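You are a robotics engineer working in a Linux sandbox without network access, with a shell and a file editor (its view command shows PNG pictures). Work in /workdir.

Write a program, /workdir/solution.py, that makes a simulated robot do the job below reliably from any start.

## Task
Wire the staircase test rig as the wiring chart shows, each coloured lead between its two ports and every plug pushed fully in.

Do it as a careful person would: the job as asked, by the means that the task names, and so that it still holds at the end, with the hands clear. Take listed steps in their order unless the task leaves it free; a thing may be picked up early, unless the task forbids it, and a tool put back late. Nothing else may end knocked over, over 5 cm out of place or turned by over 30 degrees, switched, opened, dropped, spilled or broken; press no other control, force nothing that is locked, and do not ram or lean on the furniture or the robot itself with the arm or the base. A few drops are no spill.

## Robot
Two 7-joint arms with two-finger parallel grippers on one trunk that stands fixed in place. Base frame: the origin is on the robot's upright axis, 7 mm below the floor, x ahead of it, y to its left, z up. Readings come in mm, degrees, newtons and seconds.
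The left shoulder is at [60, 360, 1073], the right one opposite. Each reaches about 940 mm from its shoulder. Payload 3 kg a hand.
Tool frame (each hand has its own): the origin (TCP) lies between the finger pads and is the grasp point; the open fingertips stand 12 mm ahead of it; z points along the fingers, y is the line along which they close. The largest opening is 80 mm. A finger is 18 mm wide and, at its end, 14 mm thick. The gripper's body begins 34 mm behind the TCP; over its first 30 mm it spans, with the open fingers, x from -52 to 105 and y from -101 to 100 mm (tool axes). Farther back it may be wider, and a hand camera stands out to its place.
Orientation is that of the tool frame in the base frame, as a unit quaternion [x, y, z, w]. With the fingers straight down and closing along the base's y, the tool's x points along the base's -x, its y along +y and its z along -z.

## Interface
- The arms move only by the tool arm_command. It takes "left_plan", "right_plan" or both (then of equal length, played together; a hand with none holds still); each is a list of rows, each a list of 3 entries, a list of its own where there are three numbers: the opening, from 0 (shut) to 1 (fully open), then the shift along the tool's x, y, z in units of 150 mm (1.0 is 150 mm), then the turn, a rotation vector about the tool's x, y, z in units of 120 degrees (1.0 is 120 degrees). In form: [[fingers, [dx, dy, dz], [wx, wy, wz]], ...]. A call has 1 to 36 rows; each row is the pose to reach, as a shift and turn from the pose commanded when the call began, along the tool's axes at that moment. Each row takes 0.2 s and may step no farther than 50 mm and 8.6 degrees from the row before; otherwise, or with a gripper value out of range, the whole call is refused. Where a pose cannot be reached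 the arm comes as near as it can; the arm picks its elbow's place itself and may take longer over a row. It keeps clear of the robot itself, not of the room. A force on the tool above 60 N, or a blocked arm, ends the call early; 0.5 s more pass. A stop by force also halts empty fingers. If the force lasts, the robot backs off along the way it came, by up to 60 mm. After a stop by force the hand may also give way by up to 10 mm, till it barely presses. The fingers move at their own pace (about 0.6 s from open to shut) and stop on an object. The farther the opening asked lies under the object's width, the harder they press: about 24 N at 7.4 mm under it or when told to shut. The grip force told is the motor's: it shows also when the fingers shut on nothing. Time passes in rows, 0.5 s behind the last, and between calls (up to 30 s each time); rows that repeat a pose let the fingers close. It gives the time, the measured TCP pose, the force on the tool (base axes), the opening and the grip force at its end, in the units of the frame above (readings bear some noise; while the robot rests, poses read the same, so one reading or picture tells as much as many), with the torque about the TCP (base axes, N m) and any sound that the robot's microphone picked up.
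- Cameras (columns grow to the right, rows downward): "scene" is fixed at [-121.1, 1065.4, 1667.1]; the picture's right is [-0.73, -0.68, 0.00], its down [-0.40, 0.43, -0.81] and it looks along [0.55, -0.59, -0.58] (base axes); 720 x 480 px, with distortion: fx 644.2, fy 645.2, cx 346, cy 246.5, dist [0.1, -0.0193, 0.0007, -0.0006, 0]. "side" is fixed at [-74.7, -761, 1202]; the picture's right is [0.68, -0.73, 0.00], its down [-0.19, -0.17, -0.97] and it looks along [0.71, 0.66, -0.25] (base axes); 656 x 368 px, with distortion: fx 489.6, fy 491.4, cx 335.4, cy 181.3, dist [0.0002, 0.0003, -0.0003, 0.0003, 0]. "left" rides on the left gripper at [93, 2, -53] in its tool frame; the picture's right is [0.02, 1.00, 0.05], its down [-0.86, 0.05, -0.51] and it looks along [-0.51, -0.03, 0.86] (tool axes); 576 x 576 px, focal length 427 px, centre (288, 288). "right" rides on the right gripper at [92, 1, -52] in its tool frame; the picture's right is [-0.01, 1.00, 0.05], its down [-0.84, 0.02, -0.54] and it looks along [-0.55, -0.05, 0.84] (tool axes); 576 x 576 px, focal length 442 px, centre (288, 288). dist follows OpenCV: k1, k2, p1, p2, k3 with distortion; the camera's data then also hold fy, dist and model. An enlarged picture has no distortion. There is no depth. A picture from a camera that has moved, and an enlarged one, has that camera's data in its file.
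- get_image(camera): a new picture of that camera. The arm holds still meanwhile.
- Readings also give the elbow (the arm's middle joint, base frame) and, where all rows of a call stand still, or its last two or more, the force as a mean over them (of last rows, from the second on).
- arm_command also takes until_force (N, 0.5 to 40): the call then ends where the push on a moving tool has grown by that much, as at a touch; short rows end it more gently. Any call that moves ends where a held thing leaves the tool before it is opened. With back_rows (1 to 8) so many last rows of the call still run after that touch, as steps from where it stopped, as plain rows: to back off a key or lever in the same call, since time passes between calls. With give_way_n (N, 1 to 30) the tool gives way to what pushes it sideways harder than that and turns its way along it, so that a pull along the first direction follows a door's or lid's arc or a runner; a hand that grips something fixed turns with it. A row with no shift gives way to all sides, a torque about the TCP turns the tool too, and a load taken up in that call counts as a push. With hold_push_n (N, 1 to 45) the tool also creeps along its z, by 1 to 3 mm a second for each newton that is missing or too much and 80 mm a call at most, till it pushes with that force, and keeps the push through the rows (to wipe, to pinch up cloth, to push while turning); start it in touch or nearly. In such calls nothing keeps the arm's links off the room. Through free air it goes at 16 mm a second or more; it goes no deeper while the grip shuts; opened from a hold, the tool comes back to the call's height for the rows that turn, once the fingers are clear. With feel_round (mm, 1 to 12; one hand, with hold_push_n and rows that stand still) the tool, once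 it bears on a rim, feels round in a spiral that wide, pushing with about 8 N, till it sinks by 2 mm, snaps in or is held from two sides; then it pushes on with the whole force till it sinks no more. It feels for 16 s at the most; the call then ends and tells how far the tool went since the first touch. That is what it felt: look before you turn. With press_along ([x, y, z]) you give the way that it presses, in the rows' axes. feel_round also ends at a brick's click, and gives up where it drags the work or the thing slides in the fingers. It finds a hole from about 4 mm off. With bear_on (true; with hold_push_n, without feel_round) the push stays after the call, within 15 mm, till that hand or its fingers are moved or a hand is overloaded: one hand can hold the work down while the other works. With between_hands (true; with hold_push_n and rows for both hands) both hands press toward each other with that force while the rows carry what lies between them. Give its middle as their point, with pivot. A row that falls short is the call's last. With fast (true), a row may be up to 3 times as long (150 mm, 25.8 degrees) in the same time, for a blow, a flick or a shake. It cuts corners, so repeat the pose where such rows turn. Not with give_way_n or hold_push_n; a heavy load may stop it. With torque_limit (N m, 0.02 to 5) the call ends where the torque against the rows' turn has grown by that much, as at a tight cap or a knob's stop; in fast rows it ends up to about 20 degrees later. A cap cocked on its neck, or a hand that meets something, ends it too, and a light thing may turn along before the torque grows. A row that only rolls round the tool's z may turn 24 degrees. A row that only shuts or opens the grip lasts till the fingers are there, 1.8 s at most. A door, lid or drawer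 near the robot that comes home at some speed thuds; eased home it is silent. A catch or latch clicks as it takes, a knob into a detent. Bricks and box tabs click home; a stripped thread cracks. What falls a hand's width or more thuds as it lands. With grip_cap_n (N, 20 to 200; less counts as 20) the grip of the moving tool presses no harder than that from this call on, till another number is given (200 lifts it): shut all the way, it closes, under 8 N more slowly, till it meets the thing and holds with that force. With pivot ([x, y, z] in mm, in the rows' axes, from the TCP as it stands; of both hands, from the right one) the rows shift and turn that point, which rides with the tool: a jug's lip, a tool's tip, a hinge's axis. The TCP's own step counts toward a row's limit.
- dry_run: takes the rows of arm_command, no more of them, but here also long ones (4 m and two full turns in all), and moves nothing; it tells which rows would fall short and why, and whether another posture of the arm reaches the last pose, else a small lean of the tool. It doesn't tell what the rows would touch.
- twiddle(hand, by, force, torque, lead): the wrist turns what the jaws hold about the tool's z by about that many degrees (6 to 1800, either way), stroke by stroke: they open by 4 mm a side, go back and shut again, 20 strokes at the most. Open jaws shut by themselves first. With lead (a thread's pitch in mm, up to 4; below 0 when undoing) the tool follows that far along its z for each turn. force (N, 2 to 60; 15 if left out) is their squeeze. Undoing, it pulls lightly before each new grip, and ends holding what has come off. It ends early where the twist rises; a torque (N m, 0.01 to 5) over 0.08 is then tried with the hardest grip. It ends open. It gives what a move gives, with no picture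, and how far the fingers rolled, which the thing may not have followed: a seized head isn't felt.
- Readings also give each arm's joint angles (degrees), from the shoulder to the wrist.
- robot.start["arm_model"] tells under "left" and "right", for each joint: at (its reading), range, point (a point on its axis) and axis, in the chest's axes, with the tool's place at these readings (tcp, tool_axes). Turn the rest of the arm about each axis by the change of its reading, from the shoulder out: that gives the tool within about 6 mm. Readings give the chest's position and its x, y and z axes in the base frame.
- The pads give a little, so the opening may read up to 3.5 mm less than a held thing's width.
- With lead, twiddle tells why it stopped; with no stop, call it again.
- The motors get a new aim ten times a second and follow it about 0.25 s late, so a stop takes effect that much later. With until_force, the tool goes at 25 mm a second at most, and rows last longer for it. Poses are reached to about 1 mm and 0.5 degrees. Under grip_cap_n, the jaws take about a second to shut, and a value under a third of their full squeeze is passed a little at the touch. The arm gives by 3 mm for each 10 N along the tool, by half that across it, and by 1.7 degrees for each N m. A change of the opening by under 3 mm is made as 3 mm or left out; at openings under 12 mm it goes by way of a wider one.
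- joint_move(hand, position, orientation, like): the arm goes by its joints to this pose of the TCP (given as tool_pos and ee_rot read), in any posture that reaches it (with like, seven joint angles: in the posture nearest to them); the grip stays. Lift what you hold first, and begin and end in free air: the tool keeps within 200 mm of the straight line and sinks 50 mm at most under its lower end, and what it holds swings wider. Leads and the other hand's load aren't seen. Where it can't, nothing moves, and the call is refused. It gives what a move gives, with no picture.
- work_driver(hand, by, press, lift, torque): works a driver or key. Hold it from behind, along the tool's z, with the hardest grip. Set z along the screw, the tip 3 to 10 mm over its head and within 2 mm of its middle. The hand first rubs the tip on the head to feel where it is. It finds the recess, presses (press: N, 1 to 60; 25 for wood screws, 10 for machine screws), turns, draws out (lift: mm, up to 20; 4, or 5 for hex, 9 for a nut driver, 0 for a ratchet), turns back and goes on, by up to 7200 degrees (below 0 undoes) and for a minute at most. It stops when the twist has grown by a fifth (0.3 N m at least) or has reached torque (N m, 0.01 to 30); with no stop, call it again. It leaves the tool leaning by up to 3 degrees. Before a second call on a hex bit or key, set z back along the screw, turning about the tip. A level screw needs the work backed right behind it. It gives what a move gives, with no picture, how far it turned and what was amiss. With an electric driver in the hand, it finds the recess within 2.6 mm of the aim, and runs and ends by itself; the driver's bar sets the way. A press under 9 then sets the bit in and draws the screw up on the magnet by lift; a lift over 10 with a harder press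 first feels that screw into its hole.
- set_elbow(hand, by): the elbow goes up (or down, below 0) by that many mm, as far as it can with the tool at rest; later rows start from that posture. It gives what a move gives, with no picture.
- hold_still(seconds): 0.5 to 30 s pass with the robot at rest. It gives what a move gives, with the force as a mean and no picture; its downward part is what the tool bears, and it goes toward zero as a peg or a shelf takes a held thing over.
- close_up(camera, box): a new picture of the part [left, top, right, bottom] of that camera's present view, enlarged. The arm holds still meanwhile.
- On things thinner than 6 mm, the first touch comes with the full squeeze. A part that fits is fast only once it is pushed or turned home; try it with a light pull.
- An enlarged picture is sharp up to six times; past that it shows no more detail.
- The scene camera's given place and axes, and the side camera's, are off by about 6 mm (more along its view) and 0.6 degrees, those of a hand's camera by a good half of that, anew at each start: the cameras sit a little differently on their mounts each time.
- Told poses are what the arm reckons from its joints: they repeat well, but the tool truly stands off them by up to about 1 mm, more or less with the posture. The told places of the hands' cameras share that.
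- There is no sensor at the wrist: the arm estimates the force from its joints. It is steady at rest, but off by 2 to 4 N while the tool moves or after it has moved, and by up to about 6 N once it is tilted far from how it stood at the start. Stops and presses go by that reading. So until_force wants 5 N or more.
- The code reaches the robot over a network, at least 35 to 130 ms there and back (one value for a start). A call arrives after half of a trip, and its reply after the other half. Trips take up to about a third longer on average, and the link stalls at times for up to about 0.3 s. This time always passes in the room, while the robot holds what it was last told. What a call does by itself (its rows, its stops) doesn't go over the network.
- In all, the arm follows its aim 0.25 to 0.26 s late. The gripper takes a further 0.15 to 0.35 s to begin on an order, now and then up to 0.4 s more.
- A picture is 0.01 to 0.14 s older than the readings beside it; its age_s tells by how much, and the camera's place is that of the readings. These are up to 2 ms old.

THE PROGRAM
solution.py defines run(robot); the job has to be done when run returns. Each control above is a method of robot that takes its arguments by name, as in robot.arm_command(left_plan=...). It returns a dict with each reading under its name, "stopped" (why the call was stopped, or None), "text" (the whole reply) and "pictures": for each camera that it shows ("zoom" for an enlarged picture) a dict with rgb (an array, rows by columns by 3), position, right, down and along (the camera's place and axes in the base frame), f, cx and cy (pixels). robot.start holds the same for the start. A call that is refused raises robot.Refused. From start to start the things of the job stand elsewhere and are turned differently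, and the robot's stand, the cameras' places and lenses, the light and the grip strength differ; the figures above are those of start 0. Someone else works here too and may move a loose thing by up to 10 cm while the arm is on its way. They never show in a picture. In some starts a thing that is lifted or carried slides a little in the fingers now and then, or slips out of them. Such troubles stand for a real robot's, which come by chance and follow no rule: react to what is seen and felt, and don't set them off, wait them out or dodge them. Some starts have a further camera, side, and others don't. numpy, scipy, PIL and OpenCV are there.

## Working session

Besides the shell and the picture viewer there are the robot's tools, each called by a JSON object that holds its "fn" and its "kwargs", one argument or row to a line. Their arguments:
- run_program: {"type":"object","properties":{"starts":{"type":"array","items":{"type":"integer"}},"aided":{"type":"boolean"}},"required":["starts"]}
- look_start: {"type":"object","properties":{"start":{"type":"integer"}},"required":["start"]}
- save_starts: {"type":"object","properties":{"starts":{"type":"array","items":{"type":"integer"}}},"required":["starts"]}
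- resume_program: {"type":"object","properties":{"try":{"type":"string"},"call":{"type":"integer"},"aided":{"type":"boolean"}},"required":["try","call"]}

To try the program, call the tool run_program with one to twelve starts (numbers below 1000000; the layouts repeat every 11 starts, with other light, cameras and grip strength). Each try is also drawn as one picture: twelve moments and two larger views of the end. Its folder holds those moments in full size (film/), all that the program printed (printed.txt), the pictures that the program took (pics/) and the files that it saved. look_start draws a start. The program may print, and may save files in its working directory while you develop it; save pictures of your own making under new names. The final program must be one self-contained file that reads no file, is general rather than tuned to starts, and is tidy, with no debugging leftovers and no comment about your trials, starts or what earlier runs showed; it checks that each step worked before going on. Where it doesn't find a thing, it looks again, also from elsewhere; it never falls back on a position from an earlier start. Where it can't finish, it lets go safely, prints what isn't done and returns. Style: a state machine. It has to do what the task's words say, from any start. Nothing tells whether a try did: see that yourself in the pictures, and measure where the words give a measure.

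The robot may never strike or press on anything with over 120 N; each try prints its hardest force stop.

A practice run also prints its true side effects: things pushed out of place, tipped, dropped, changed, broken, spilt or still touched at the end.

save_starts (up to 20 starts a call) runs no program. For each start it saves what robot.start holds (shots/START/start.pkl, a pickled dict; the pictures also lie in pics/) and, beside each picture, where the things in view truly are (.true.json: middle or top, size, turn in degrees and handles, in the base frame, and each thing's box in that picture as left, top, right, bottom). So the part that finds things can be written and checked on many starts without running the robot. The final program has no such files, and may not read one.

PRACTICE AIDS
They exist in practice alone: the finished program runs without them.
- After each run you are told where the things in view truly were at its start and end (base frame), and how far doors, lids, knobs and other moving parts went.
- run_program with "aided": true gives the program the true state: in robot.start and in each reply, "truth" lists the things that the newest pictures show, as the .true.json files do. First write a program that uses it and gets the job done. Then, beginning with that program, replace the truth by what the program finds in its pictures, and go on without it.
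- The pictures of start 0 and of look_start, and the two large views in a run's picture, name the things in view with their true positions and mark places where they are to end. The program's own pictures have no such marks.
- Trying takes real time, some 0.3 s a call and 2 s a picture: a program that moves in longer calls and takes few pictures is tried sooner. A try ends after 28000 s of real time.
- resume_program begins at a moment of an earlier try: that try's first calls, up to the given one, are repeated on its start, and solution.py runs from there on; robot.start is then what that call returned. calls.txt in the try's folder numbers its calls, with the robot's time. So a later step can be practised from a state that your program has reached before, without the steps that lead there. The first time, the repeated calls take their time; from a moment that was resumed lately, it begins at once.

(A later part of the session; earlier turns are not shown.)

{"fn": "run_program", "kwargs": {
  "starts": [300000,300001,300002,300003,300004,300005,300006,300007,300008,300009,300010,412345]
}}

```text
start 300000: the program ran to its end; ended at 952 s after 439 calls; force stops 0; side effects: none; picture: runs/057_start300000/film.png
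truly, at the start (base frame, mm): brown test lead middle [797.0, 155.0, 736.0]; brown plug middle [904.0, 176.0, 739.0], turned -85.0 degrees; brown plug middle [908.0, 132.0, 739.0], turned -85.0 degrees; black test lead middle [817.0, 218.0, 736.0]; black plug middle [919.0, 262.0, 739.0], turned -78.0 degrees; black plug middle [928.0, 219.0, 739.0], turned -78.0 degrees; yellow test lead middle [703.0, 284.0, 736.0]; yellow plug middle [808.0, 319.0, 739.0], turned -83.0 degrees; yellow plug middle [813.0, 275.0, 739.0], turned -83.0 degrees; red test lead middle [778.0, -448.0, 736.0]; red plug middle [855.0, -370.0, 739.0], turned -57.0 degrees; red plug middle [881.0, -406.0, 739.0], turned -55.0 degrees; blue test lead middle [706.0, -493.0, 747.0]; blue plug middle [807.0, -530.0, 739.0], turned 157.0 degrees; blue plug middle [780.0, -574.0, 739.0], turned -61.0 degrees; right test rig rocker middle [758.0, -168.0, 809.0], turned to -6.0 degrees (shut -6.0, open 6.0)
truly, at the end (base frame, mm): brown test lead middle [603.0, -9.0, 746.0]; brown plug middle [705.0, -41.0, 761.0], turned -93.0 degrees; brown plug middle [708.0, 8.0, 761.0], turned -92.0 degrees; black test lead middle [619.0, -17.0, 759.0]; black plug middle [702.0, -128.0, 761.0], turned -93.0 degrees; black plug middle [711.0, 82.0, 761.0], turned -92.0 degrees; yellow test lead middle [623.0, -55.0, 753.0]; yellow plug middle [700.0, -165.0, 761.0], turned -93.0 degrees; yellow plug middle [709.0, 45.0, 761.0], turned -92.0 degrees; red test lead middle [597.0, -240.0, 748.0]; red plug middle [696.0, -252.0, 761.0], turned -93.0 degrees; red plug middle [698.0, -202.0, 761.0], turned -92.0 degrees; blue test lead middle [626.0, -178.0, 753.0]; blue plug middle [695.0, -289.0, 761.0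], turned -81.0 degrees; blue plug middle [704.0, -78.0, 761.0], turned -92.0 degrees
truly, parts that move: right test rig rocker turns from -6 (shut) to 6 (open) degrees: -6 at the start, -6 to -6 on the way, -6 at the end; left test rig rocker turns from -6 (shut) to 6 (open) degrees: -6 at the start, -6 to -6 on the way, -6 at the end
All leads are in.

start 300001: the program ran to its end; ended at 1097 s after 512 calls; force stops 1, the hardest at 60 N; side effects: none; picture: runs/057_start300001/film.png
truly, at the start (base frame, mm): brown test lead middle [819.0, 203.0, 738.0]; brown plug middle [927.0, 181.0, 741.0], turned -113.0 degrees; brown plug middle [913.0, 140.0, 741.0], turned -113.0 degrees; black test lead middle [810.0, 396.0, 738.0]; black plug middle [921.0, 393.0, 741.0], turned -103.0 degrees; black plug middle [912.0, 351.0, 741.0], turned -103.0 degrees; yellow test lead middle [788.0, 239.0, 739.0]; yellow plug middle [880.0, 295.0, 741.0], turned -75.0 degrees; yellow plug middle [901.0, 253.0, 741.0], turned -72.0 degrees; red test lead middle [687.0, -384.0, 738.0]; red plug middle [797.0, -371.0, 741.0], turned -95.0 degrees; red plug middle [793.0, -415.0, 741.0], turned -95.0 degrees; blue test lead middle [757.0, -567.0, 738.0]; blue plug middle [850.0, -506.0, 741.0], turned -68.0 degrees; blue plug middle [866.0, -546.0, 741.0], turned -68.0 degrees; left test rig rocker middle [804.0, 56.0, 813.0], turned to -6.0 degrees (shut -6.0, open 6.0)
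truly, at the end (base frame, mm): brown test lead middle [642.0, -5.0, 749.0]; brown plug middle [746.0, -34.0, 764.0], turned -89.0 degrees; brown plug middle [745.0, 17.0, 763.0], turned -89.0 degrees; black test lead middle [661.0, -14.0, 762.0]; black plug middle [747.0, -123.0, 763.0], turned -89.0 degrees; black plug middle [744.0, 93.0, 764.0], turned -89.0 degrees; yellow test lead middle [663.0, -53.0, 756.0]; yellow plug middle [748.0, -161.0, 764.0], turned -89.0 degrees; yellow plug middle [745.0, 55.0, 763.0], turned -89.0 degrees; red test lead middle [648.0, -213.0, 748.0]; red plug middle [748.0, -251.0, 763.0], turned -89.0 degrees; red plug middle [749.0, -199.0, 763.0], turned -89.0 degrees; blue test lead middle [661.0, -184.0, 762.0]; blue plug middle [750.0, -288.0, 764.0], turned -90.0 degrees; blue plug middle [747.0, -72.0, 763.0], turned -89.0 degrees
truly, parts that move: left test rig rocker turns from -6 (shut) to 6 (open) degrees: -6 at the start, -6 to -6 on the way, -6 at the end; right test rig rocker turns from -6 (shut) to 6 (open) degrees: -6 at the start, -6 to -6 on the way, -6 at the end
All leads are in.

start 300002: the program ran to its end; ended at 869 s after 403 calls; force stops 0; side effects: none; picture: runs/057_start300002/film.png
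truly, at the start (base frame, mm): brown test lead middle [728.0, 293.0, 739.0]; brown plug middle [839.0, 289.0, 743.0], turned -103.0 degrees; brown plug middle [829.0, 246.0, 743.0], turned -103.0 degrees; black test lead middle [668.0, 507.0, 739.0]; black plug middle [777.0, 531.0, 743.0], turned -89.0 degrees; black plug middle [778.0, 487.0, 743.0], turned -89.0 degrees; yellow test lead middle [594.0, 364.0, 739.0]; yellow plug middle [698.0, 402.0, 743.0], turned -81.0 degrees; yellow plug middle [705.0, 358.0, 743.0], turned -81.0 degrees; red test lead middle [754.0, -283.0, 739.0]; red plug middle [865.0, -283.0, 743.0], turned -102.0 degrees; red plug middle [856.0, -326.0, 743.0], turned -102.0 degrees; blue test lead middle [647.0, -455.0, 739.0]; blue plug middle [746.0, -404.0, 743.0], turned -74.0 degrees; blue plug middle [758.0, -446.0, 743.0], turned -74.0 degrees; left test rig rocker middle [754.0, 146.0, 815.0], turned to -6.0 degrees (shut -6.0, open 6.0)
truly, at the end (base frame, mm): brown test lead middle [599.0, 87.0, 752.0]; brown plug middle [703.0, 51.0, 765.0], turned -84.0 degrees; brown plug middle [698.0, 102.0, 765.0], turned -85.0 degrees; black test lead middle [616.0, 61.0, 758.0]; black plug middle [711.0, -39.0, 765.0], turned -85.0 degrees; black plug middle [691.0, 179.0, 765.0], turned -84.0 degrees; yellow test lead middle [624.0, 25.0, 757.0]; yellow plug middle [715.0, -77.0, 765.0], turned -85.0 degrees; yellow plug middle [694.0, 140.0, 765.0], turned -84.0 degrees; red test lead middle [619.0, -157.0, 753.0]; red plug middle [724.0, -167.0, 765.0], turned -85.0 degrees; red plug middle [719.0, -116.0, 765.0], turned -85.0 degrees; blue test lead middle [636.0, -105.0, 759.0]; blue plug middle [727.0, -205.0, 765.0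], turned -85.0 degrees; blue plug middle [706.0, 13.0, 765.0], turned -85.0 degrees
truly, parts that move: left test rig rocker turns from -6 (shut) to 6 (open) degrees: -6 at the start, -6 to -6 on the way, -6 at the end; right test rig rocker turns from -6 (shut) to 6 (open) degrees: -6 at the start, -6 to -6 on the way, -6 at the end
All leads are in.

start 300003: the program ran to its end; ended at 1036 s after 465 calls; force stops 0; side effects: none; picture: runs/057_start300003/film.png
truly, at the start (base frame, mm): brown test lead middle [562.0, 393.0, 750.0]; brown plug middle [673.0, 399.0, 754.0], turned -98.0 degrees; brown plug middle [667.0, 356.0, 754.0], turned -98.0 degrees; black test lead middle [612.0, 614.0, 750.0]; black plug middle [721.0, 587.0, 754.0], turned -115.0 degrees; black plug middle [702.0, 547.0, 754.0], turned -115.0 degrees; yellow test lead middle [770.0, 366.0, 750.0]; yellow plug middle [866.0, 413.0, 754.0], turned -68.0 degrees; yellow plug middle [883.0, 372.0, 754.0], turned -68.0 degrees; red test lead middle [716.0, -240.0, 750.0]; red plug middle [816.0, -192.0, 754.0], turned -76.0 degrees; red plug middle [827.0, -234.0, 754.0], turned -76.0 degrees; blue test lead middle [745.0, -309.0, 750.0]; blue plug middle [856.0, -296.0, 754.0], turned -95.0 degrees; blue plug middle [853.0, -340.0, 754.0], turned -95.0 degrees; left test rig rocker middle [738.0, 248.0, 826.0], turned to -6.0 degrees (shut -6.0, open 6.0)
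truly, at the end (base frame, mm): brown test lead middle [591.0, 163.0, 760.0]; brown plug middle [699.0, 146.0, 776.0], turned -77.0 degrees; brown plug middle [688.0, 197.0, 776.0], turned -77.0 degrees; black test lead middle [622.0, 146.0, 768.0]; black plug middle [720.0, 58.0, 776.0], turned -77.0 degrees; black plug middle [670.0, 272.0, 776.0], turned -76.0 degrees; yellow test lead middle [620.0, 112.0, 769.0]; yellow plug middle [728.0, 20.0, 776.0], turned -77.0 degrees; yellow plug middle [679.0, 234.0, 776.0], turned -77.0 degrees; red test lead middle [645.0, -73.0, 763.0]; red plug middle [749.0, -68.0, 776.0], turned -77.0 degrees; red plug middle [737.0, -18.0, 776.0], turned -77.0 degrees; blue test lead middle [653.0, -18.0, 770.0]; blue plug middle [757.0, -106.0, 776.0], turned -77.0 degrees; blue plug middle [708.0, 108.0, 776.0], turned -77.0 degrees; left test rig rocker middle [738.0, 248.0, 826.0], turned to -6.0 degrees (shut -6.0, open 6.0)
truly, parts that move: left test rig rocker turns from -6 (shut) to 6 (open) degrees: -6 at the start, -6 to -6 on the way, -6 at the end; right test rig rocker turns from -6 (shut) to 6 (open) degrees: -6 at the start, -6 to -6 on the way, -6 at the end
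grip: the fingers closed to 0.3 mm
grip: the fingers closed to 0.0 mm
All leads are in.

start 300004: the program ran to its end; ended at 1347 s after 569 calls; force stops 0; side effects: none; picture: runs/057_start300004/film.png
truly, at the start (base frame, mm): brown test lead middle [769.0, 258.0, 749.0]; brown plug middle [861.0, 197.0, 751.0], turned -132.0 degrees; brown plug middle [845.0, 179.0, 751.0], turned -128.0 degrees; black test lead middle [665.0, 402.0, 747.0]; black plug middle [777.0, 409.0, 751.0], turned -98.0 degrees; black plug middle [771.0, 365.0, 751.0], turned -98.0 degrees; yellow test lead middle [775.0, 278.0, 749.0]; yellow plug middle [883.0, 302.0, 751.0], turned -87.0 degrees; yellow plug middle [883.0, 282.0, 751.0], turned -77.0 degrees; red test lead middle [822.0, -350.0, 747.0]; red plug middle [933.0, -334.0, 751.0], turned -117.0 degrees; red plug middle [913.0, -374.0, 751.0], turned -117.0 degrees; blue test lead middle [819.0, -434.0, 747.0]; blue plug middle [930.0, -433.0, 751.0], turned -101.0 degrees; blue plug middle [922.0, -476.0, 751.0], turned -101.0 degrees; right test rig rocker middle [791.0, -162.0, 823.0], turned to -6.0 degrees (shut -6.0, open 6.0)
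truly, at the end (base frame, mm): brown test lead middle [633.0, 9.0, 764.0]; brown plug middle [735.0, -32.0, 773.0], turned -91.0 degrees; brown plug middle [737.0, 20.0, 773.0], turned -92.0 degrees; black test lead middle [659.0, -9.0, 765.0]; black plug middle [732.0, -122.0, 773.0], turned -92.0 degrees; black plug middle [739.0, 96.0, 773.0], turned -91.0 degrees; yellow test lead middle [649.0, -47.0, 766.0]; yellow plug middle [738.0, 58.0, 773.0], turned -91.0 degrees; yellow plug middle [731.0, -160.0, 773.0], turned 65.0 degrees; red test lead middle [628.0, -211.0, 757.0]; red plug middle [728.0, -250.0, 773.0], turned -92.0 degrees; red plug middle [730.0, -199.0, 773.0], turned -92.0 degrees; blue test lead middle [643.0, -179.0, 771.0]; blue plug middle [727.0, -289.0, 773.0], turned -92.0 degrees; blue plug middle [734.0, -70.0, 773.0], turned -92.0 degrees
truly, parts that move: right test rig rocker turns from -6 (shut) to 6 (open) degrees: -6 at the start, -6 to -6 on the way, -6 at the end; left test rig rocker turns from -6 (shut) to 6 (open) degrees: -6 at the start, -6 to -6 on the way, -6 at the end
grip: the fingers closed to 16.4 mm
grip: the fingers closed to 16.4 mm
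grip: the fingers closed to 16.4 mm
grip: the fingers closed to 16.4 mm
All leads are in.

start 300005: the program ran to its end; ended at 1239 s after 574 calls; force stops 0; side effects: none; picture: runs/057_start300005/film.png
truly, at the start (base frame, mm): brown test lead middle [666.0, 187.0, 742.0]; brown plug middle [764.0, 132.0, 746.0], turned -130.0 degrees; brown plug middle [735.0, 99.0, 746.0], turned -130.0 degrees; black test lead middle [707.0, 366.0, 742.0]; black plug middle [815.0, 337.0, 746.0], turned -116.0 degrees; black plug middle [795.0, 298.0, 746.0], turned -116.0 degrees; yellow test lead middle [803.0, 214.0, 742.0]; yellow plug middle [911.0, 185.0, 746.0], turned -117.0 degrees; yellow plug middle [891.0, 145.0, 746.0], turned -117.0 degrees; red test lead middle [777.0, -513.0, 748.0]; red plug middle [875.0, -464.0, 746.0], turned -75.0 degrees; red plug middle [887.0, -507.0, 746.0], turned -75.0 degrees; blue test lead middle [701.0, -462.0, 742.0]; blue plug middle [797.0, -519.0, 746.0], turned -132.0 degrees; blue plug middle [768.0, -552.0, 746.0], turned -132.0 degrees; left test rig rocker middle [778.0, -12.0, 819.0], turned to -6.0 degrees (shut -6.0, open 6.0)
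truly, at the end (base frame, mm): brown test lead middle [617.0, -64.0, 758.0]; brown plug middle [707.0, -94.0, 768.0], turned -97.0 degrees; brown plug middle [713.0, -43.0, 768.0], turned -97.0 degrees; black test lead middle [633.0, -66.0, 760.0]; black plug middle [696.0, -184.0, 768.0], turned -97.0 degrees; black plug middle [723.0, 34.0, 768.0], turned -96.0 degrees; yellow test lead middle [618.0, -98.0, 773.0]; yellow plug middle [692.0, -222.0, 768.0], turned -98.0 degrees; yellow plug middle [718.0, -5.0, 768.0], turned -96.0 degrees; red test lead middle [584.0, -294.0, 755.0]; red plug middle [681.0, -313.0, 768.0], turned -97.0 degrees; red plug middle [687.0, -261.0, 768.0], turned -97.0 degrees; blue test lead middle [609.0, -233.0, 766.0]; blue plug middle [676.0, -351.0, 768.0], turned -97.0 degrees; blue plug middle [702.0, -133.0, 768.0], turned -97.0 degrees; right test rig rocker middle [751.0, -230.0, 819.0], turned to -6.0 degrees (shut -6.0, open 6.0)
truly, parts that move: left test rig rocker turns from -6 (shut) to 6 (open) degrees: -6 at the start, -6 to -6 on the way, -6 at the end; right test rig rocker turns from -6 (shut) to 6 (open) degrees: -6 at the start, -6 to -6 on the way, -6 at the end
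touch_down: the hand met something, or lost what it held
insert: the hand met something, or lost what it held
insert: the hand met something, or lost what it held
All leads are in.

start 300006: the program ran to its end; ended at 978 s after 451 calls; force stops 0; side effects: none; picture: runs/057_start300006/film.png
truly, at the start (base frame, mm): brown test lead middle [706.0, 162.0, 742.0]; brown plug middle [791.0, 233.0, 746.0], turned -61.0 degrees; brown plug middle [812.0, 195.0, 746.0], turned -62.0 degrees; black test lead middle [627.0, 449.0, 742.0]; black plug middle [731.0, 408.0, 746.0], turned -123.0 degrees; black plug middle [707.0, 372.0, 746.0], turned -123.0 degrees; yellow test lead middle [793.0, 256.0, 742.0]; yellow plug middle [882.0, 292.0, 746.0], turned -57.0 degrees; yellow plug middle [906.0, 255.0, 746.0], turned -57.0 degrees; red test lead middle [660.0, -390.0, 742.0]; red plug middle [759.0, -340.0, 746.0], turned -75.0 degrees; red plug middle [770.0, -383.0, 746.0], turned -75.0 degrees; blue test lead middle [782.0, -401.0, 742.0]; blue plug middle [893.0, -391.0, 746.0], turned -124.0 degrees; blue plug middle [869.0, -428.0, 746.0], turned -124.0 degrees; right test rig rocker middle [763.0, -142.0, 817.0], turned to -6.0 degrees (shut -6.0, open 6.0)
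truly, at the end (base frame, mm): brown test lead middle [603.0, 24.0, 755.0]; brown plug middle [705.0, -15.0, 768.0], turned -90.0 degrees; brown plug middle [705.0, 36.0, 768.0], turned -90.0 degrees; black test lead middle [626.0, 5.0, 759.0]; black plug middle [705.0, -103.0, 768.0], turned -90.0 degrees; black plug middle [705.0, 111.0, 768.0], turned -90.0 degrees; yellow test lead middle [627.0, -32.0, 770.0]; yellow plug middle [704.0, -141.0, 768.0], turned -90.0 degrees; yellow plug middle [705.0, 74.0, 768.0], turned -90.0 degrees; red test lead middle [604.0, -218.0, 754.0]; red plug middle [704.0, -230.0, 768.0], turned -90.0 degrees; red plug middle [704.0, -179.0, 768.0], turned -90.0 degrees; blue test lead middle [629.0, -158.0, 766.0]; blue plug middle [704.0, -268.0, 768.0], turned -90.0 degrees; blue plug middle [705.0, -53.0, 768.0], turned -90.0 degrees
truly, parts that move: right test rig rocker turns from -6 (shut) to 6 (open) degrees: -6 at the start, -6 to -6 on the way, -6 at the end; left test rig rocker turns from -6 (shut) to 6 (open) degrees: -6 at the start, -6 to -6 on the way, -6 at the end
All leads are in.

start 300007: the program ran to its end; ended at 1057 s after 477 calls; force stops 0; side effects: none; picture: runs/057_start300007/film.png
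truly, at the start (base frame, mm): brown test lead middle [744.0, 121.0, 739.0]; brown plug middle [851.0, 153.0, 743.0], turned -85.0 degrees; brown plug middle [855.0, 109.0, 743.0], turned -85.0 degrees; black test lead middle [656.0, 345.0, 739.0]; black plug middle [766.0, 366.0, 743.0], turned -90.0 degrees; black plug middle [765.0, 322.0, 743.0], turned -90.0 degrees; yellow test lead middle [738.0, 241.0, 739.0]; yellow plug middle [849.0, 248.0, 743.0], turned -98.0 degrees; yellow plug middle [843.0, 204.0, 743.0], turned -98.0 degrees; red test lead middle [800.0, -494.0, 742.0]; red plug middle [902.0, -449.0, 743.0], turned -82.0 degrees; red plug middle [909.0, -493.0, 743.0], turned -82.0 degrees; blue test lead middle [652.0, -474.0, 739.0]; blue plug middle [762.0, -459.0, 743.0], turned -94.0 degrees; blue plug middle [759.0, -503.0, 743.0], turned -94.0 degrees; left test rig rocker middle [776.0, -1.0, 815.0], turned to -6.0 degrees (shut -6.0, open 6.0)
truly, at the end (base frame, mm): brown test lead middle [607.0, -47.0, 754.0]; brown plug middle [708.0, -85.0, 765.0], turned -95.0 degrees; brown plug middle [713.0, -34.0, 765.0], turned -95.0 degrees; black test lead middle [638.0, -60.0, 753.0]; black plug middle [700.0, -175.0, 765.0], turned -95.0 degrees; black plug middle [720.0, 42.0, 765.0], turned -94.0 degrees; yellow test lead middle [623.0, -93.0, 756.0]; yellow plug middle [697.0, -213.0, 765.0], turned -96.0 degrees; yellow plug middle [716.0, 4.0, 765.0], turned -95.0 degrees; red test lead middle [590.0, -275.0, 752.0]; red plug middle [689.0, -303.0, 765.0], turned -95.0 degrees; red plug middle [693.0, -251.0, 765.0], turned -95.0 degrees; blue test lead middle [612.0, -226.0, 759.0]; blue plug middle [685.0, -341.0, 765.0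], turned -95.0 degrees; blue plug middle [705.0, -123.0, 765.0], turned -95.0 degrees
truly, parts that move: left test rig rocker turns from -6 (shut) to 6 (open) degrees: -6 at the start, -6 to -6 on the way, -6 at the end; right test rig rocker turns from -6 (shut) to 6 (open) degrees: -6 at the start, -6 to -6 on the way, -6 at the end
grip: the fingers closed to 0.0 mm
All leads are in.

start 300008: the program ran to its end; ended at 1115 s after 505 calls; force stops 0; side effects: none; picture: runs/057_start300008/film.png
truly, at the start (base frame, mm): brown test lead middle [742.0, 97.0, 738.0]; brown plug middle [854.0, 102.0, 742.0], turned -99.0 degrees; brown plug middle [848.0, 59.0, 742.0], turned -99.0 degrees; black test lead middle [741.0, 213.0, 738.0]; black plug middle [849.0, 259.0, 742.0], turned -74.0 degrees; black plug middle [840.0, 236.0, 742.0], turned -63.0 degrees; yellow test lead middle [799.0, 157.0, 738.0]; yellow plug middle [910.0, 169.0, 742.0], turned -91.0 degrees; yellow plug middle [905.0, 124.0, 742.0], turned -100.0 degrees; red test lead middle [780.0, -454.0, 739.0]; red plug middle [890.0, -451.0, 742.0], turned -130.0 degrees; red plug middle [862.0, -485.0, 742.0], turned -130.0 degrees; blue test lead middle [548.0, -678.0, 738.0]; blue plug middle [644.0, -621.0, 742.0], turned -71.0 degrees; blue plug middle [658.0, -662.0, 742.0], turned -71.0 degrees; right test rig rocker middle [728.0, -283.0, 815.0], turned to -6.0 degrees (shut -6.0, open 6.0)
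truly, at the end (base frame, mm): brown test lead middle [602.0, -105.0, 758.0]; brown plug middle [687.0, -145.0, 764.0], turned -98.0 degrees; brown plug middle [695.0, -94.0, 764.0], turned -98.0 degrees; black test lead middle [618.0, -125.0, 748.0]; black plug middle [706.0, -17.0, 764.0], turned -98.0 degrees; black plug middle [674.0, -235.0, 764.0], turned -98.0 degrees; yellow test lead middle [603.0, -144.0, 774.0]; yellow plug middle [668.0, -274.0, 764.0], turned -99.0 degrees; yellow plug middle [700.0, -55.0, 764.0], turned -98.0 degrees; red test lead middle [559.0, -319.0, 750.0]; red plug middle [655.0, -364.0, 764.0], turned -99.0 degrees; red plug middle [663.0, -312.0, 764.0], turned -99.0 degrees; blue test lead middle [585.0, -282.0, 759.0]; blue plug middle [649.0, -402.0, 764.0], turned -99.0 degrees; blue plug middle [681.0, -184.0, 765.0], turned -98.0 degrees; right test rig rocker middle [728.0, -283.0, 815.0], turned to -6.0 degrees (shut -6.0, open 6.0)
truly, parts that move: right test rig rocker turns from -6 (shut) to 6 (open) degrees: -6 at the start, -6 to -6 on the way, -6 at the end; left test rig rocker turns from -6 (shut) to 6 (open) degrees: -6 at the start, -6 to -6 on the way, -6 at the end
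All leads are in.

start 300009: the program ran to its end; ended at 957 s after 460 calls; force stops 0; side effects: none; picture: runs/057_start300009/film.png
truly, at the start (base frame, mm): brown test lead middle [647.0, 180.0, 734.0]; brown plug middle [729.0, 255.0, 737.0], turned -59.0 degrees; brown plug middle [752.0, 217.0, 737.0], turned -59.0 degrees; black test lead middle [624.0, 446.0, 734.0]; black plug middle [734.0, 456.0, 737.0], turned -96.0 degrees; black plug middle [729.0, 412.0, 737.0], turned -96.0 degrees; yellow test lead middle [762.0, 284.0, 734.0]; yellow plug middle [856.0, 320.0, 737.0], turned -64.0 degrees; red test lead middle [663.0, -282.0, 734.0]; red plug middle [762.0, -331.0, 737.0], turned -128.0 degrees; red plug middle [735.0, -365.0, 737.0], turned -128.0 degrees; blue test lead middle [779.0, -437.0, 734.0]; blue plug middle [888.0, -460.0, 737.0], turned -113.0 degrees; blue plug middle [870.0, -500.0, 737.0], turned -113.0 degrees; right test rig rocker middle [774.0, -132.0, 807.0], turned to -6.0 degrees (shut -6.0, open 6.0); left test rig rocker middle [774.0, 79.0, 807.0], turned to -6.0 degrees (shut -6.0, open 6.0)
truly, at the end (base frame, mm): brown test lead middle [615.0, 31.0, 743.0]; brown plug middle [716.0, -8.0, 759.0], turned -90.0 degrees; brown plug middle [716.0, 42.0, 759.0], turned -90.0 degrees; black test lead middle [641.0, 10.0, 750.0]; black plug middle [716.0, -95.0, 759.0], turned -90.0 degrees; black plug middle [716.0, 116.0, 759.0], turned -89.0 degrees; yellow test lead middle [628.0, -23.0, 752.0]; yellow plug middle [716.0, -132.0, 759.0], turned -90.0 degrees; yellow plug middle [716.0, 79.0, 759.0], turned -90.0 degrees; red test lead middle [623.0, -186.0, 752.0]; red plug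 middle [716.0, -220.0, 759.0], turned -90.0 degrees; red plug middle [716.0, -170.0, 759.0], turned -90.0 degrees; blue test lead middle [626.0, -157.0, 767.0]; blue plug middle [716.0, -256.0, 759.0], turned -91.0 degrees; blue plug middle [716.0, -45.0, 759.0], turned -90.0 degrees
truly, parts that move: right test rig rocker turns from -6 (shut) to 6 (open) degrees: -6 at the start, -6 to -6 on the way, -6 at the end; left test rig rocker turns from -6 (shut) to 6 (open) degrees: -6 at the start, -6 to -6 on the way, -6 at the end
All leads are in.

start 300010: the program ran to its end; ended at 958 s after 423 calls; force stops 0; side effects: none; picture: runs/057_start300010/film.png
truly, at the start (base frame, mm): brown test lead middle [642.0, 171.0, 737.0]; brown plug middle [750.0, 200.0, 741.0], turned -86.0 degrees; brown plug middle [753.0, 156.0, 741.0], turned -86.0 degrees; black test lead middle [626.0, 398.0, 737.0]; black plug middle [737.0, 407.0, 741.0], turned -97.0 degrees; black plug middle [732.0, 363.0, 741.0], turned -97.0 degrees; yellow test lead middle [626.0, 248.0, 737.0]; yellow plug middle [733.0, 280.0, 741.0], turned -85.0 degrees; yellow plug middle [737.0, 236.0, 741.0], turned -85.0 degrees; red test lead middle [786.0, -370.0, 737.0]; red plug middle [880.0, -304.0, 741.0], turned -81.0 degrees; red plug middle [887.0, -348.0, 741.0], turned -81.0 degrees; blue test lead middle [681.0, -523.0, 737.0]; blue plug middle [793.0, -531.0, 741.0], turned -105.0 degrees; blue plug middle [782.0, -574.0, 741.0], turned -105.0 degrees; left test rig rocker middle [764.0, 43.0, 815.0], turned to -6.0 degrees (shut -6.0, open 6.0)
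truly, at the end (base frame, mm): brown test lead middle [597.0, -20.0, 752.0]; brown plug middle [701.0, -49.0, 764.0], turned -91.0 degrees; brown plug middle [702.0, 4.0, 764.0], turned -91.0 degrees; black test lead middle [629.0, -28.0, 753.0]; black plug middle [700.0, -141.0, 764.0], turned -91.0 degrees; black plug middle [703.0, 83.0, 764.0], turned -90.0 degrees; yellow test lead middle [617.0, -64.0, 754.0]; yellow plug middle [699.0, -180.0, 764.0], turned -91.0 degrees; yellow plug middle [702.0, 43.0, 764.0], turned -90.0 degrees; red test lead middle [596.0, -248.0, 750.0]; red plug middle [698.0, -272.0, 764.0], turned -91.0 degrees; red plug middle [699.0, -220.0, 764.0], turned -91.0 degrees; blue test lead middle [614.0, -199.0, 756.0]; blue plug middle [697.0, -312.0, 764.0], turned -91.0 degrees; blue plug middle [700.0, -88.0, 764.0], turned -91.0 degrees
truly, parts that move: left test rig rocker turns from -6 (shut) to 6 (open) degrees: -6 at the start, -6 to -6 on the way, -6 at the end; right test rig rocker turns from -6 (shut) to 6 (open) degrees: -6 at the start, -6 to -6 on the way, -6 at the end
All leads are in.

start 412345: the program ran to its end; ended at 859 s after 402 calls; force stops 0; side effects: none; picture: runs/057_start412345/film.png
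truly, at the start (base frame, mm): brown test lead middle [728.0, 293.0, 739.0]; brown plug middle [839.0, 289.0, 743.0], turned -103.0 degrees; brown plug middle [829.0, 246.0, 743.0], turned -103.0 degrees; black test lead middle [668.0, 507.0, 739.0]; black plug middle [777.0, 531.0, 743.0], turned -89.0 degrees; black plug middle [778.0, 487.0, 743.0], turned -89.0 degrees; yellow test lead middle [594.0, 364.0, 739.0]; yellow plug middle [698.0, 402.0, 743.0], turned -81.0 degrees; yellow plug middle [705.0, 358.0, 743.0], turned -81.0 degrees; red test lead middle [754.0, -283.0, 739.0]; red plug middle [865.0, -283.0, 743.0], turned -102.0 degrees; red plug middle [856.0, -326.0, 743.0], turned -102.0 degrees; blue test lead middle [647.0, -455.0, 739.0]; blue plug middle [746.0, -404.0, 743.0], turned -74.0 degrees; blue plug middle [758.0, -446.0, 743.0], turned -74.0 degrees; right test rig rocker middle [775.0, -72.0, 815.0], turned to -6.0 degrees (shut -6.0, open 6.0)
truly, at the end (base frame, mm): brown test lead middle [598.0, 82.0, 752.0]; brown plug middle [703.0, 51.0, 765.0], turned -84.0 degrees; brown plug middle [698.0, 102.0, 765.0], turned -85.0 degrees; black test lead middle [617.0, 62.0, 758.0]; black plug middle [711.0, -39.0, 765.0], turned -85.0 degrees; black plug middle [691.0, 179.0, 766.0], turned -84.0 degrees; yellow test lead middle [625.0, 25.0, 757.0]; yellow plug middle [715.0, -77.0, 765.0], turned -85.0 degrees; yellow plug middle [694.0, 140.0, 765.0], turned -84.0 degrees; red test lead middle [619.0, -157.0, 753.0]; red plug middle [724.0, -167.0, 765.0], turned -85.0 degrees; red plug middle [719.0, -116.0, 765.0], turned -84.0 degrees; blue test lead middle [637.0, -105.0, 759.0]; blue plug middle [727.0, -205.0, 766.0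], turned -85.0 degrees; blue plug middle [706.0, 12.0, 766.0], turned -85.0 degrees
truly, parts that move: right test rig rocker turns from -6 (shut) to 6 (open) degrees: -6 at the start, -6 to -6 on the way, -6 at the end; left test rig rocker turns from -6 (shut) to 6 (open) degrees: -6 at the start, -6 to -6 on the way, -6 at the end
All leads are in.
```

```bash
cd /workdir && cat > tmp/row57.py <<'E'
import numpy as np
D={
300000:dict(brown=[(705,-41,761),(708,8,761)],black=[(702,-128,761),(711,82,761)],yellow=[(700,-165,761),(709,45,761)],red=[(696,-252,761),(698,-202,761)],blue=[(695,-289,761),(704,-78,761)]),
300001:dict(brown=[(746,-34,764),(745,17,763)],black=[(747,-123,763),(744,93,764)],yellow=[(748,-161,764),(745,55,763)],red=[(748,-251,763),(749,-199,763)],blue=[(750,-288,764),(747,-72,763)]),
300002:dict(brown=[(703,51,765),(698,102,765)],black=[(711,-39,765),(691,179,765)],yellow=[(715,-77,765),(694,140,765)],red=[(724,-167,765),(719,-116,765)],blue=[(727,-205,765),(706,13,765)]),
300003:dict(brown=[(699,146,776),(688,197,776)],black=[(720,58,776),(670,272,776)],yellow=[(728,20,776),(679,234,776)],red=[(749,-68,776),(737,-18,776)],blue=[(757,-106,776),(708,108,776)]),
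300004:dict(brown=[(735,-32,773),(737,20,773)],black=[(732,-122,773),(739,96,773)],yellow=[(738,58,773),(731,-160,773)],red=[(728,-250,773),(730,-199,773)],blue=[(727,-289,773),(734,-70,773)]),
300005:dict(brown=[(707,-94,768),(713,-43,768)],black=[(696,-184,768),(723,34,768)],yellow=[(692,-222,768),(718,-5,768)],red=[(681,-313,768),(687,-261,768)],blue=[(676,-351,768),(702,-133,768)]),
300006:dict(brown=[(705,-15,768),(705,36,768)],black=[(705,-103,768),(705,111,768)],yellow=[(704,-141,768),(705,74,768)],red=[(704,-230,768),(704,-179,768)],blue=[(704,-268,768),(705,-53,768)]),
300007:dict(brown=[(708,-85,765),(713,-34,765)],black=[(700,-175,765),(720,42,765)],yellow=[(697,-213,765),(716,4,765)],red=[(689,-303,765),(693,-251,765)],blue=[(685,-341,765),(705,-123,765)]),
300008:dict(brown=[(687,-145,764),(695,-94,764)],black=[(706,-17,764),(674,-235,764)],yellow=[(668,-274,764),(700,-55,764)],red=[(655,-364,764),(663,-312,764)],blue=[(649,-402,764),(681,-184,765)]),
300009:dict(brown=[(716,-8,759),(716,42,759)],black=[(716,-95,759),(716,116,759)],yellow=[(716,-132,759),(716,79,759)],red=[(716,-220,759),(716,-170,759)],blue=[(716,-256,759),(716,-45,759)]),
300010:dict(brown=[(701,-49,764),(702,4,764)],black=[(700,-141,764),(703,83,764)],yellow=[(699,-180,764),(702,43,764)],red=[(698,-272,764),(699,-220,764)],blue=[(697,-312,764),(700,-88,764)]),
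412345:dict(brown=[(703,51,765),(698,102,765)],black=[(711,-39,765),(691,179,766)],yellow=[(715,-77,765),(694,140,765)],red=[(724,-167,765),(719,-116,765)],blue=[(727,-205,766),(706,12,766)]),
}
for s,d in D.items():
    P=[(p,c) for c in d for p in d[c]]; P.sort(key=lambda t:-t[0][1])
    X=np.array([p for p,_ in P],float)
    k=np.polyfit(X[:,1],X[:,0],1); r=X[:,0]-np.polyval(k,X[:,1])
    print(s,' '.join(c[:3] for _,c in P),'| off the row',np.round(r,1),'z span',np.ptp(X[:,2]))
E
python3 tmp/row57.py; ls runs/057_start300001; grep -n -i "stop" runs/057_start300001/calls.txt | head -20; echo; grep -n -i "stop\|left the\|lost" runs/057_start300005/calls.txt | head -20; head -5 runs/057_start300005/calls.txt
```

```text
300000 bla yel bro bro blu bla yel red red blu | off the row [ 0.1 -0.2  0.4 -0.5  0.1  0.3 -0.  -0.4 -0.2  0.4] z span 0.0
300001 bla yel bro bro blu bla yel red red blu | off the row [-0.2  0.2 -0.3 -0.   0.4 -0.3  0.2  0.6 -1.1  0.4] z span 1.0
300002 bla yel bro bro blu bla yel red red blu | off the row [ 0.4 -0.3  0.1  0.2 -0.4 -0.4 -0.   0.3  0.4 -0.2] z span 0.0
300003 bla yel bro bro blu bla yel red red blu | off the row [-0.3 -0.   0.5 -0.3 -0.   0.4 -0.3 -0.1  0.4 -0.3] z span 0.0
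300004 bla yel bro bro blu bla yel red red blu | off the row [-0.2  0.   0.3 -0.1  0.1 -0.2 -0.   0.2 -0.2  0.1] z span 0.0
300005 bla yel bro bro blu bla yel red red blu | off the row [ 0.4  0.1 -0.3 -0.1 -0.4 -0.3  0.3  0.   0.3 -0.1] z span 0.0
300006 bla yel bro bro blu bla yel red red blu | off the row [-0.2 -0.1  0.   0.2  0.3  0.5 -0.4 -0.3 -0.1  0. ] z span 0.0
300007 bla yel bro bro blu bla yel red red blu | off the row [ 0.3 -0.3  0.1 -0.3  0.2 -0.2  0.3 -0.3  0.4 -0.2] z span 0.0
300008 bla yel bro bro blu bla yel red red blu | off the row [ 0.1 -0.3  0.4 -0.1 -0.4  0.1 -0.1  0.5  0.1 -0.3] z span 1.0
300009 bla yel bro bro blu bla yel red red blu | off the row [0. 0. 0. 0. 0. 0. 0. 0. 0. 0.] z span 0.0
300010 bla yel bro bro blu bla yel red red blu | off the row [ 0.1 -0.3  0.3 -0.  -0.5  0.3 -0.2  0.4  0.1 -0.3] z span 0.0
412345 bla yel bro bro blu bla yel red red blu | off the row [ 0.4 -0.3  0.1  0.2 -0.5 -0.4  0.   0.3  0.4 -0.2] z span 1.0
calls.txt
film
film.png
pics
printed.txt
solution.py

1 1.4 s arm_command
2 2.7 s arm_command
3 2.8 s get_image
4 4.0 s arm_command
5 4.0 s get_image
```

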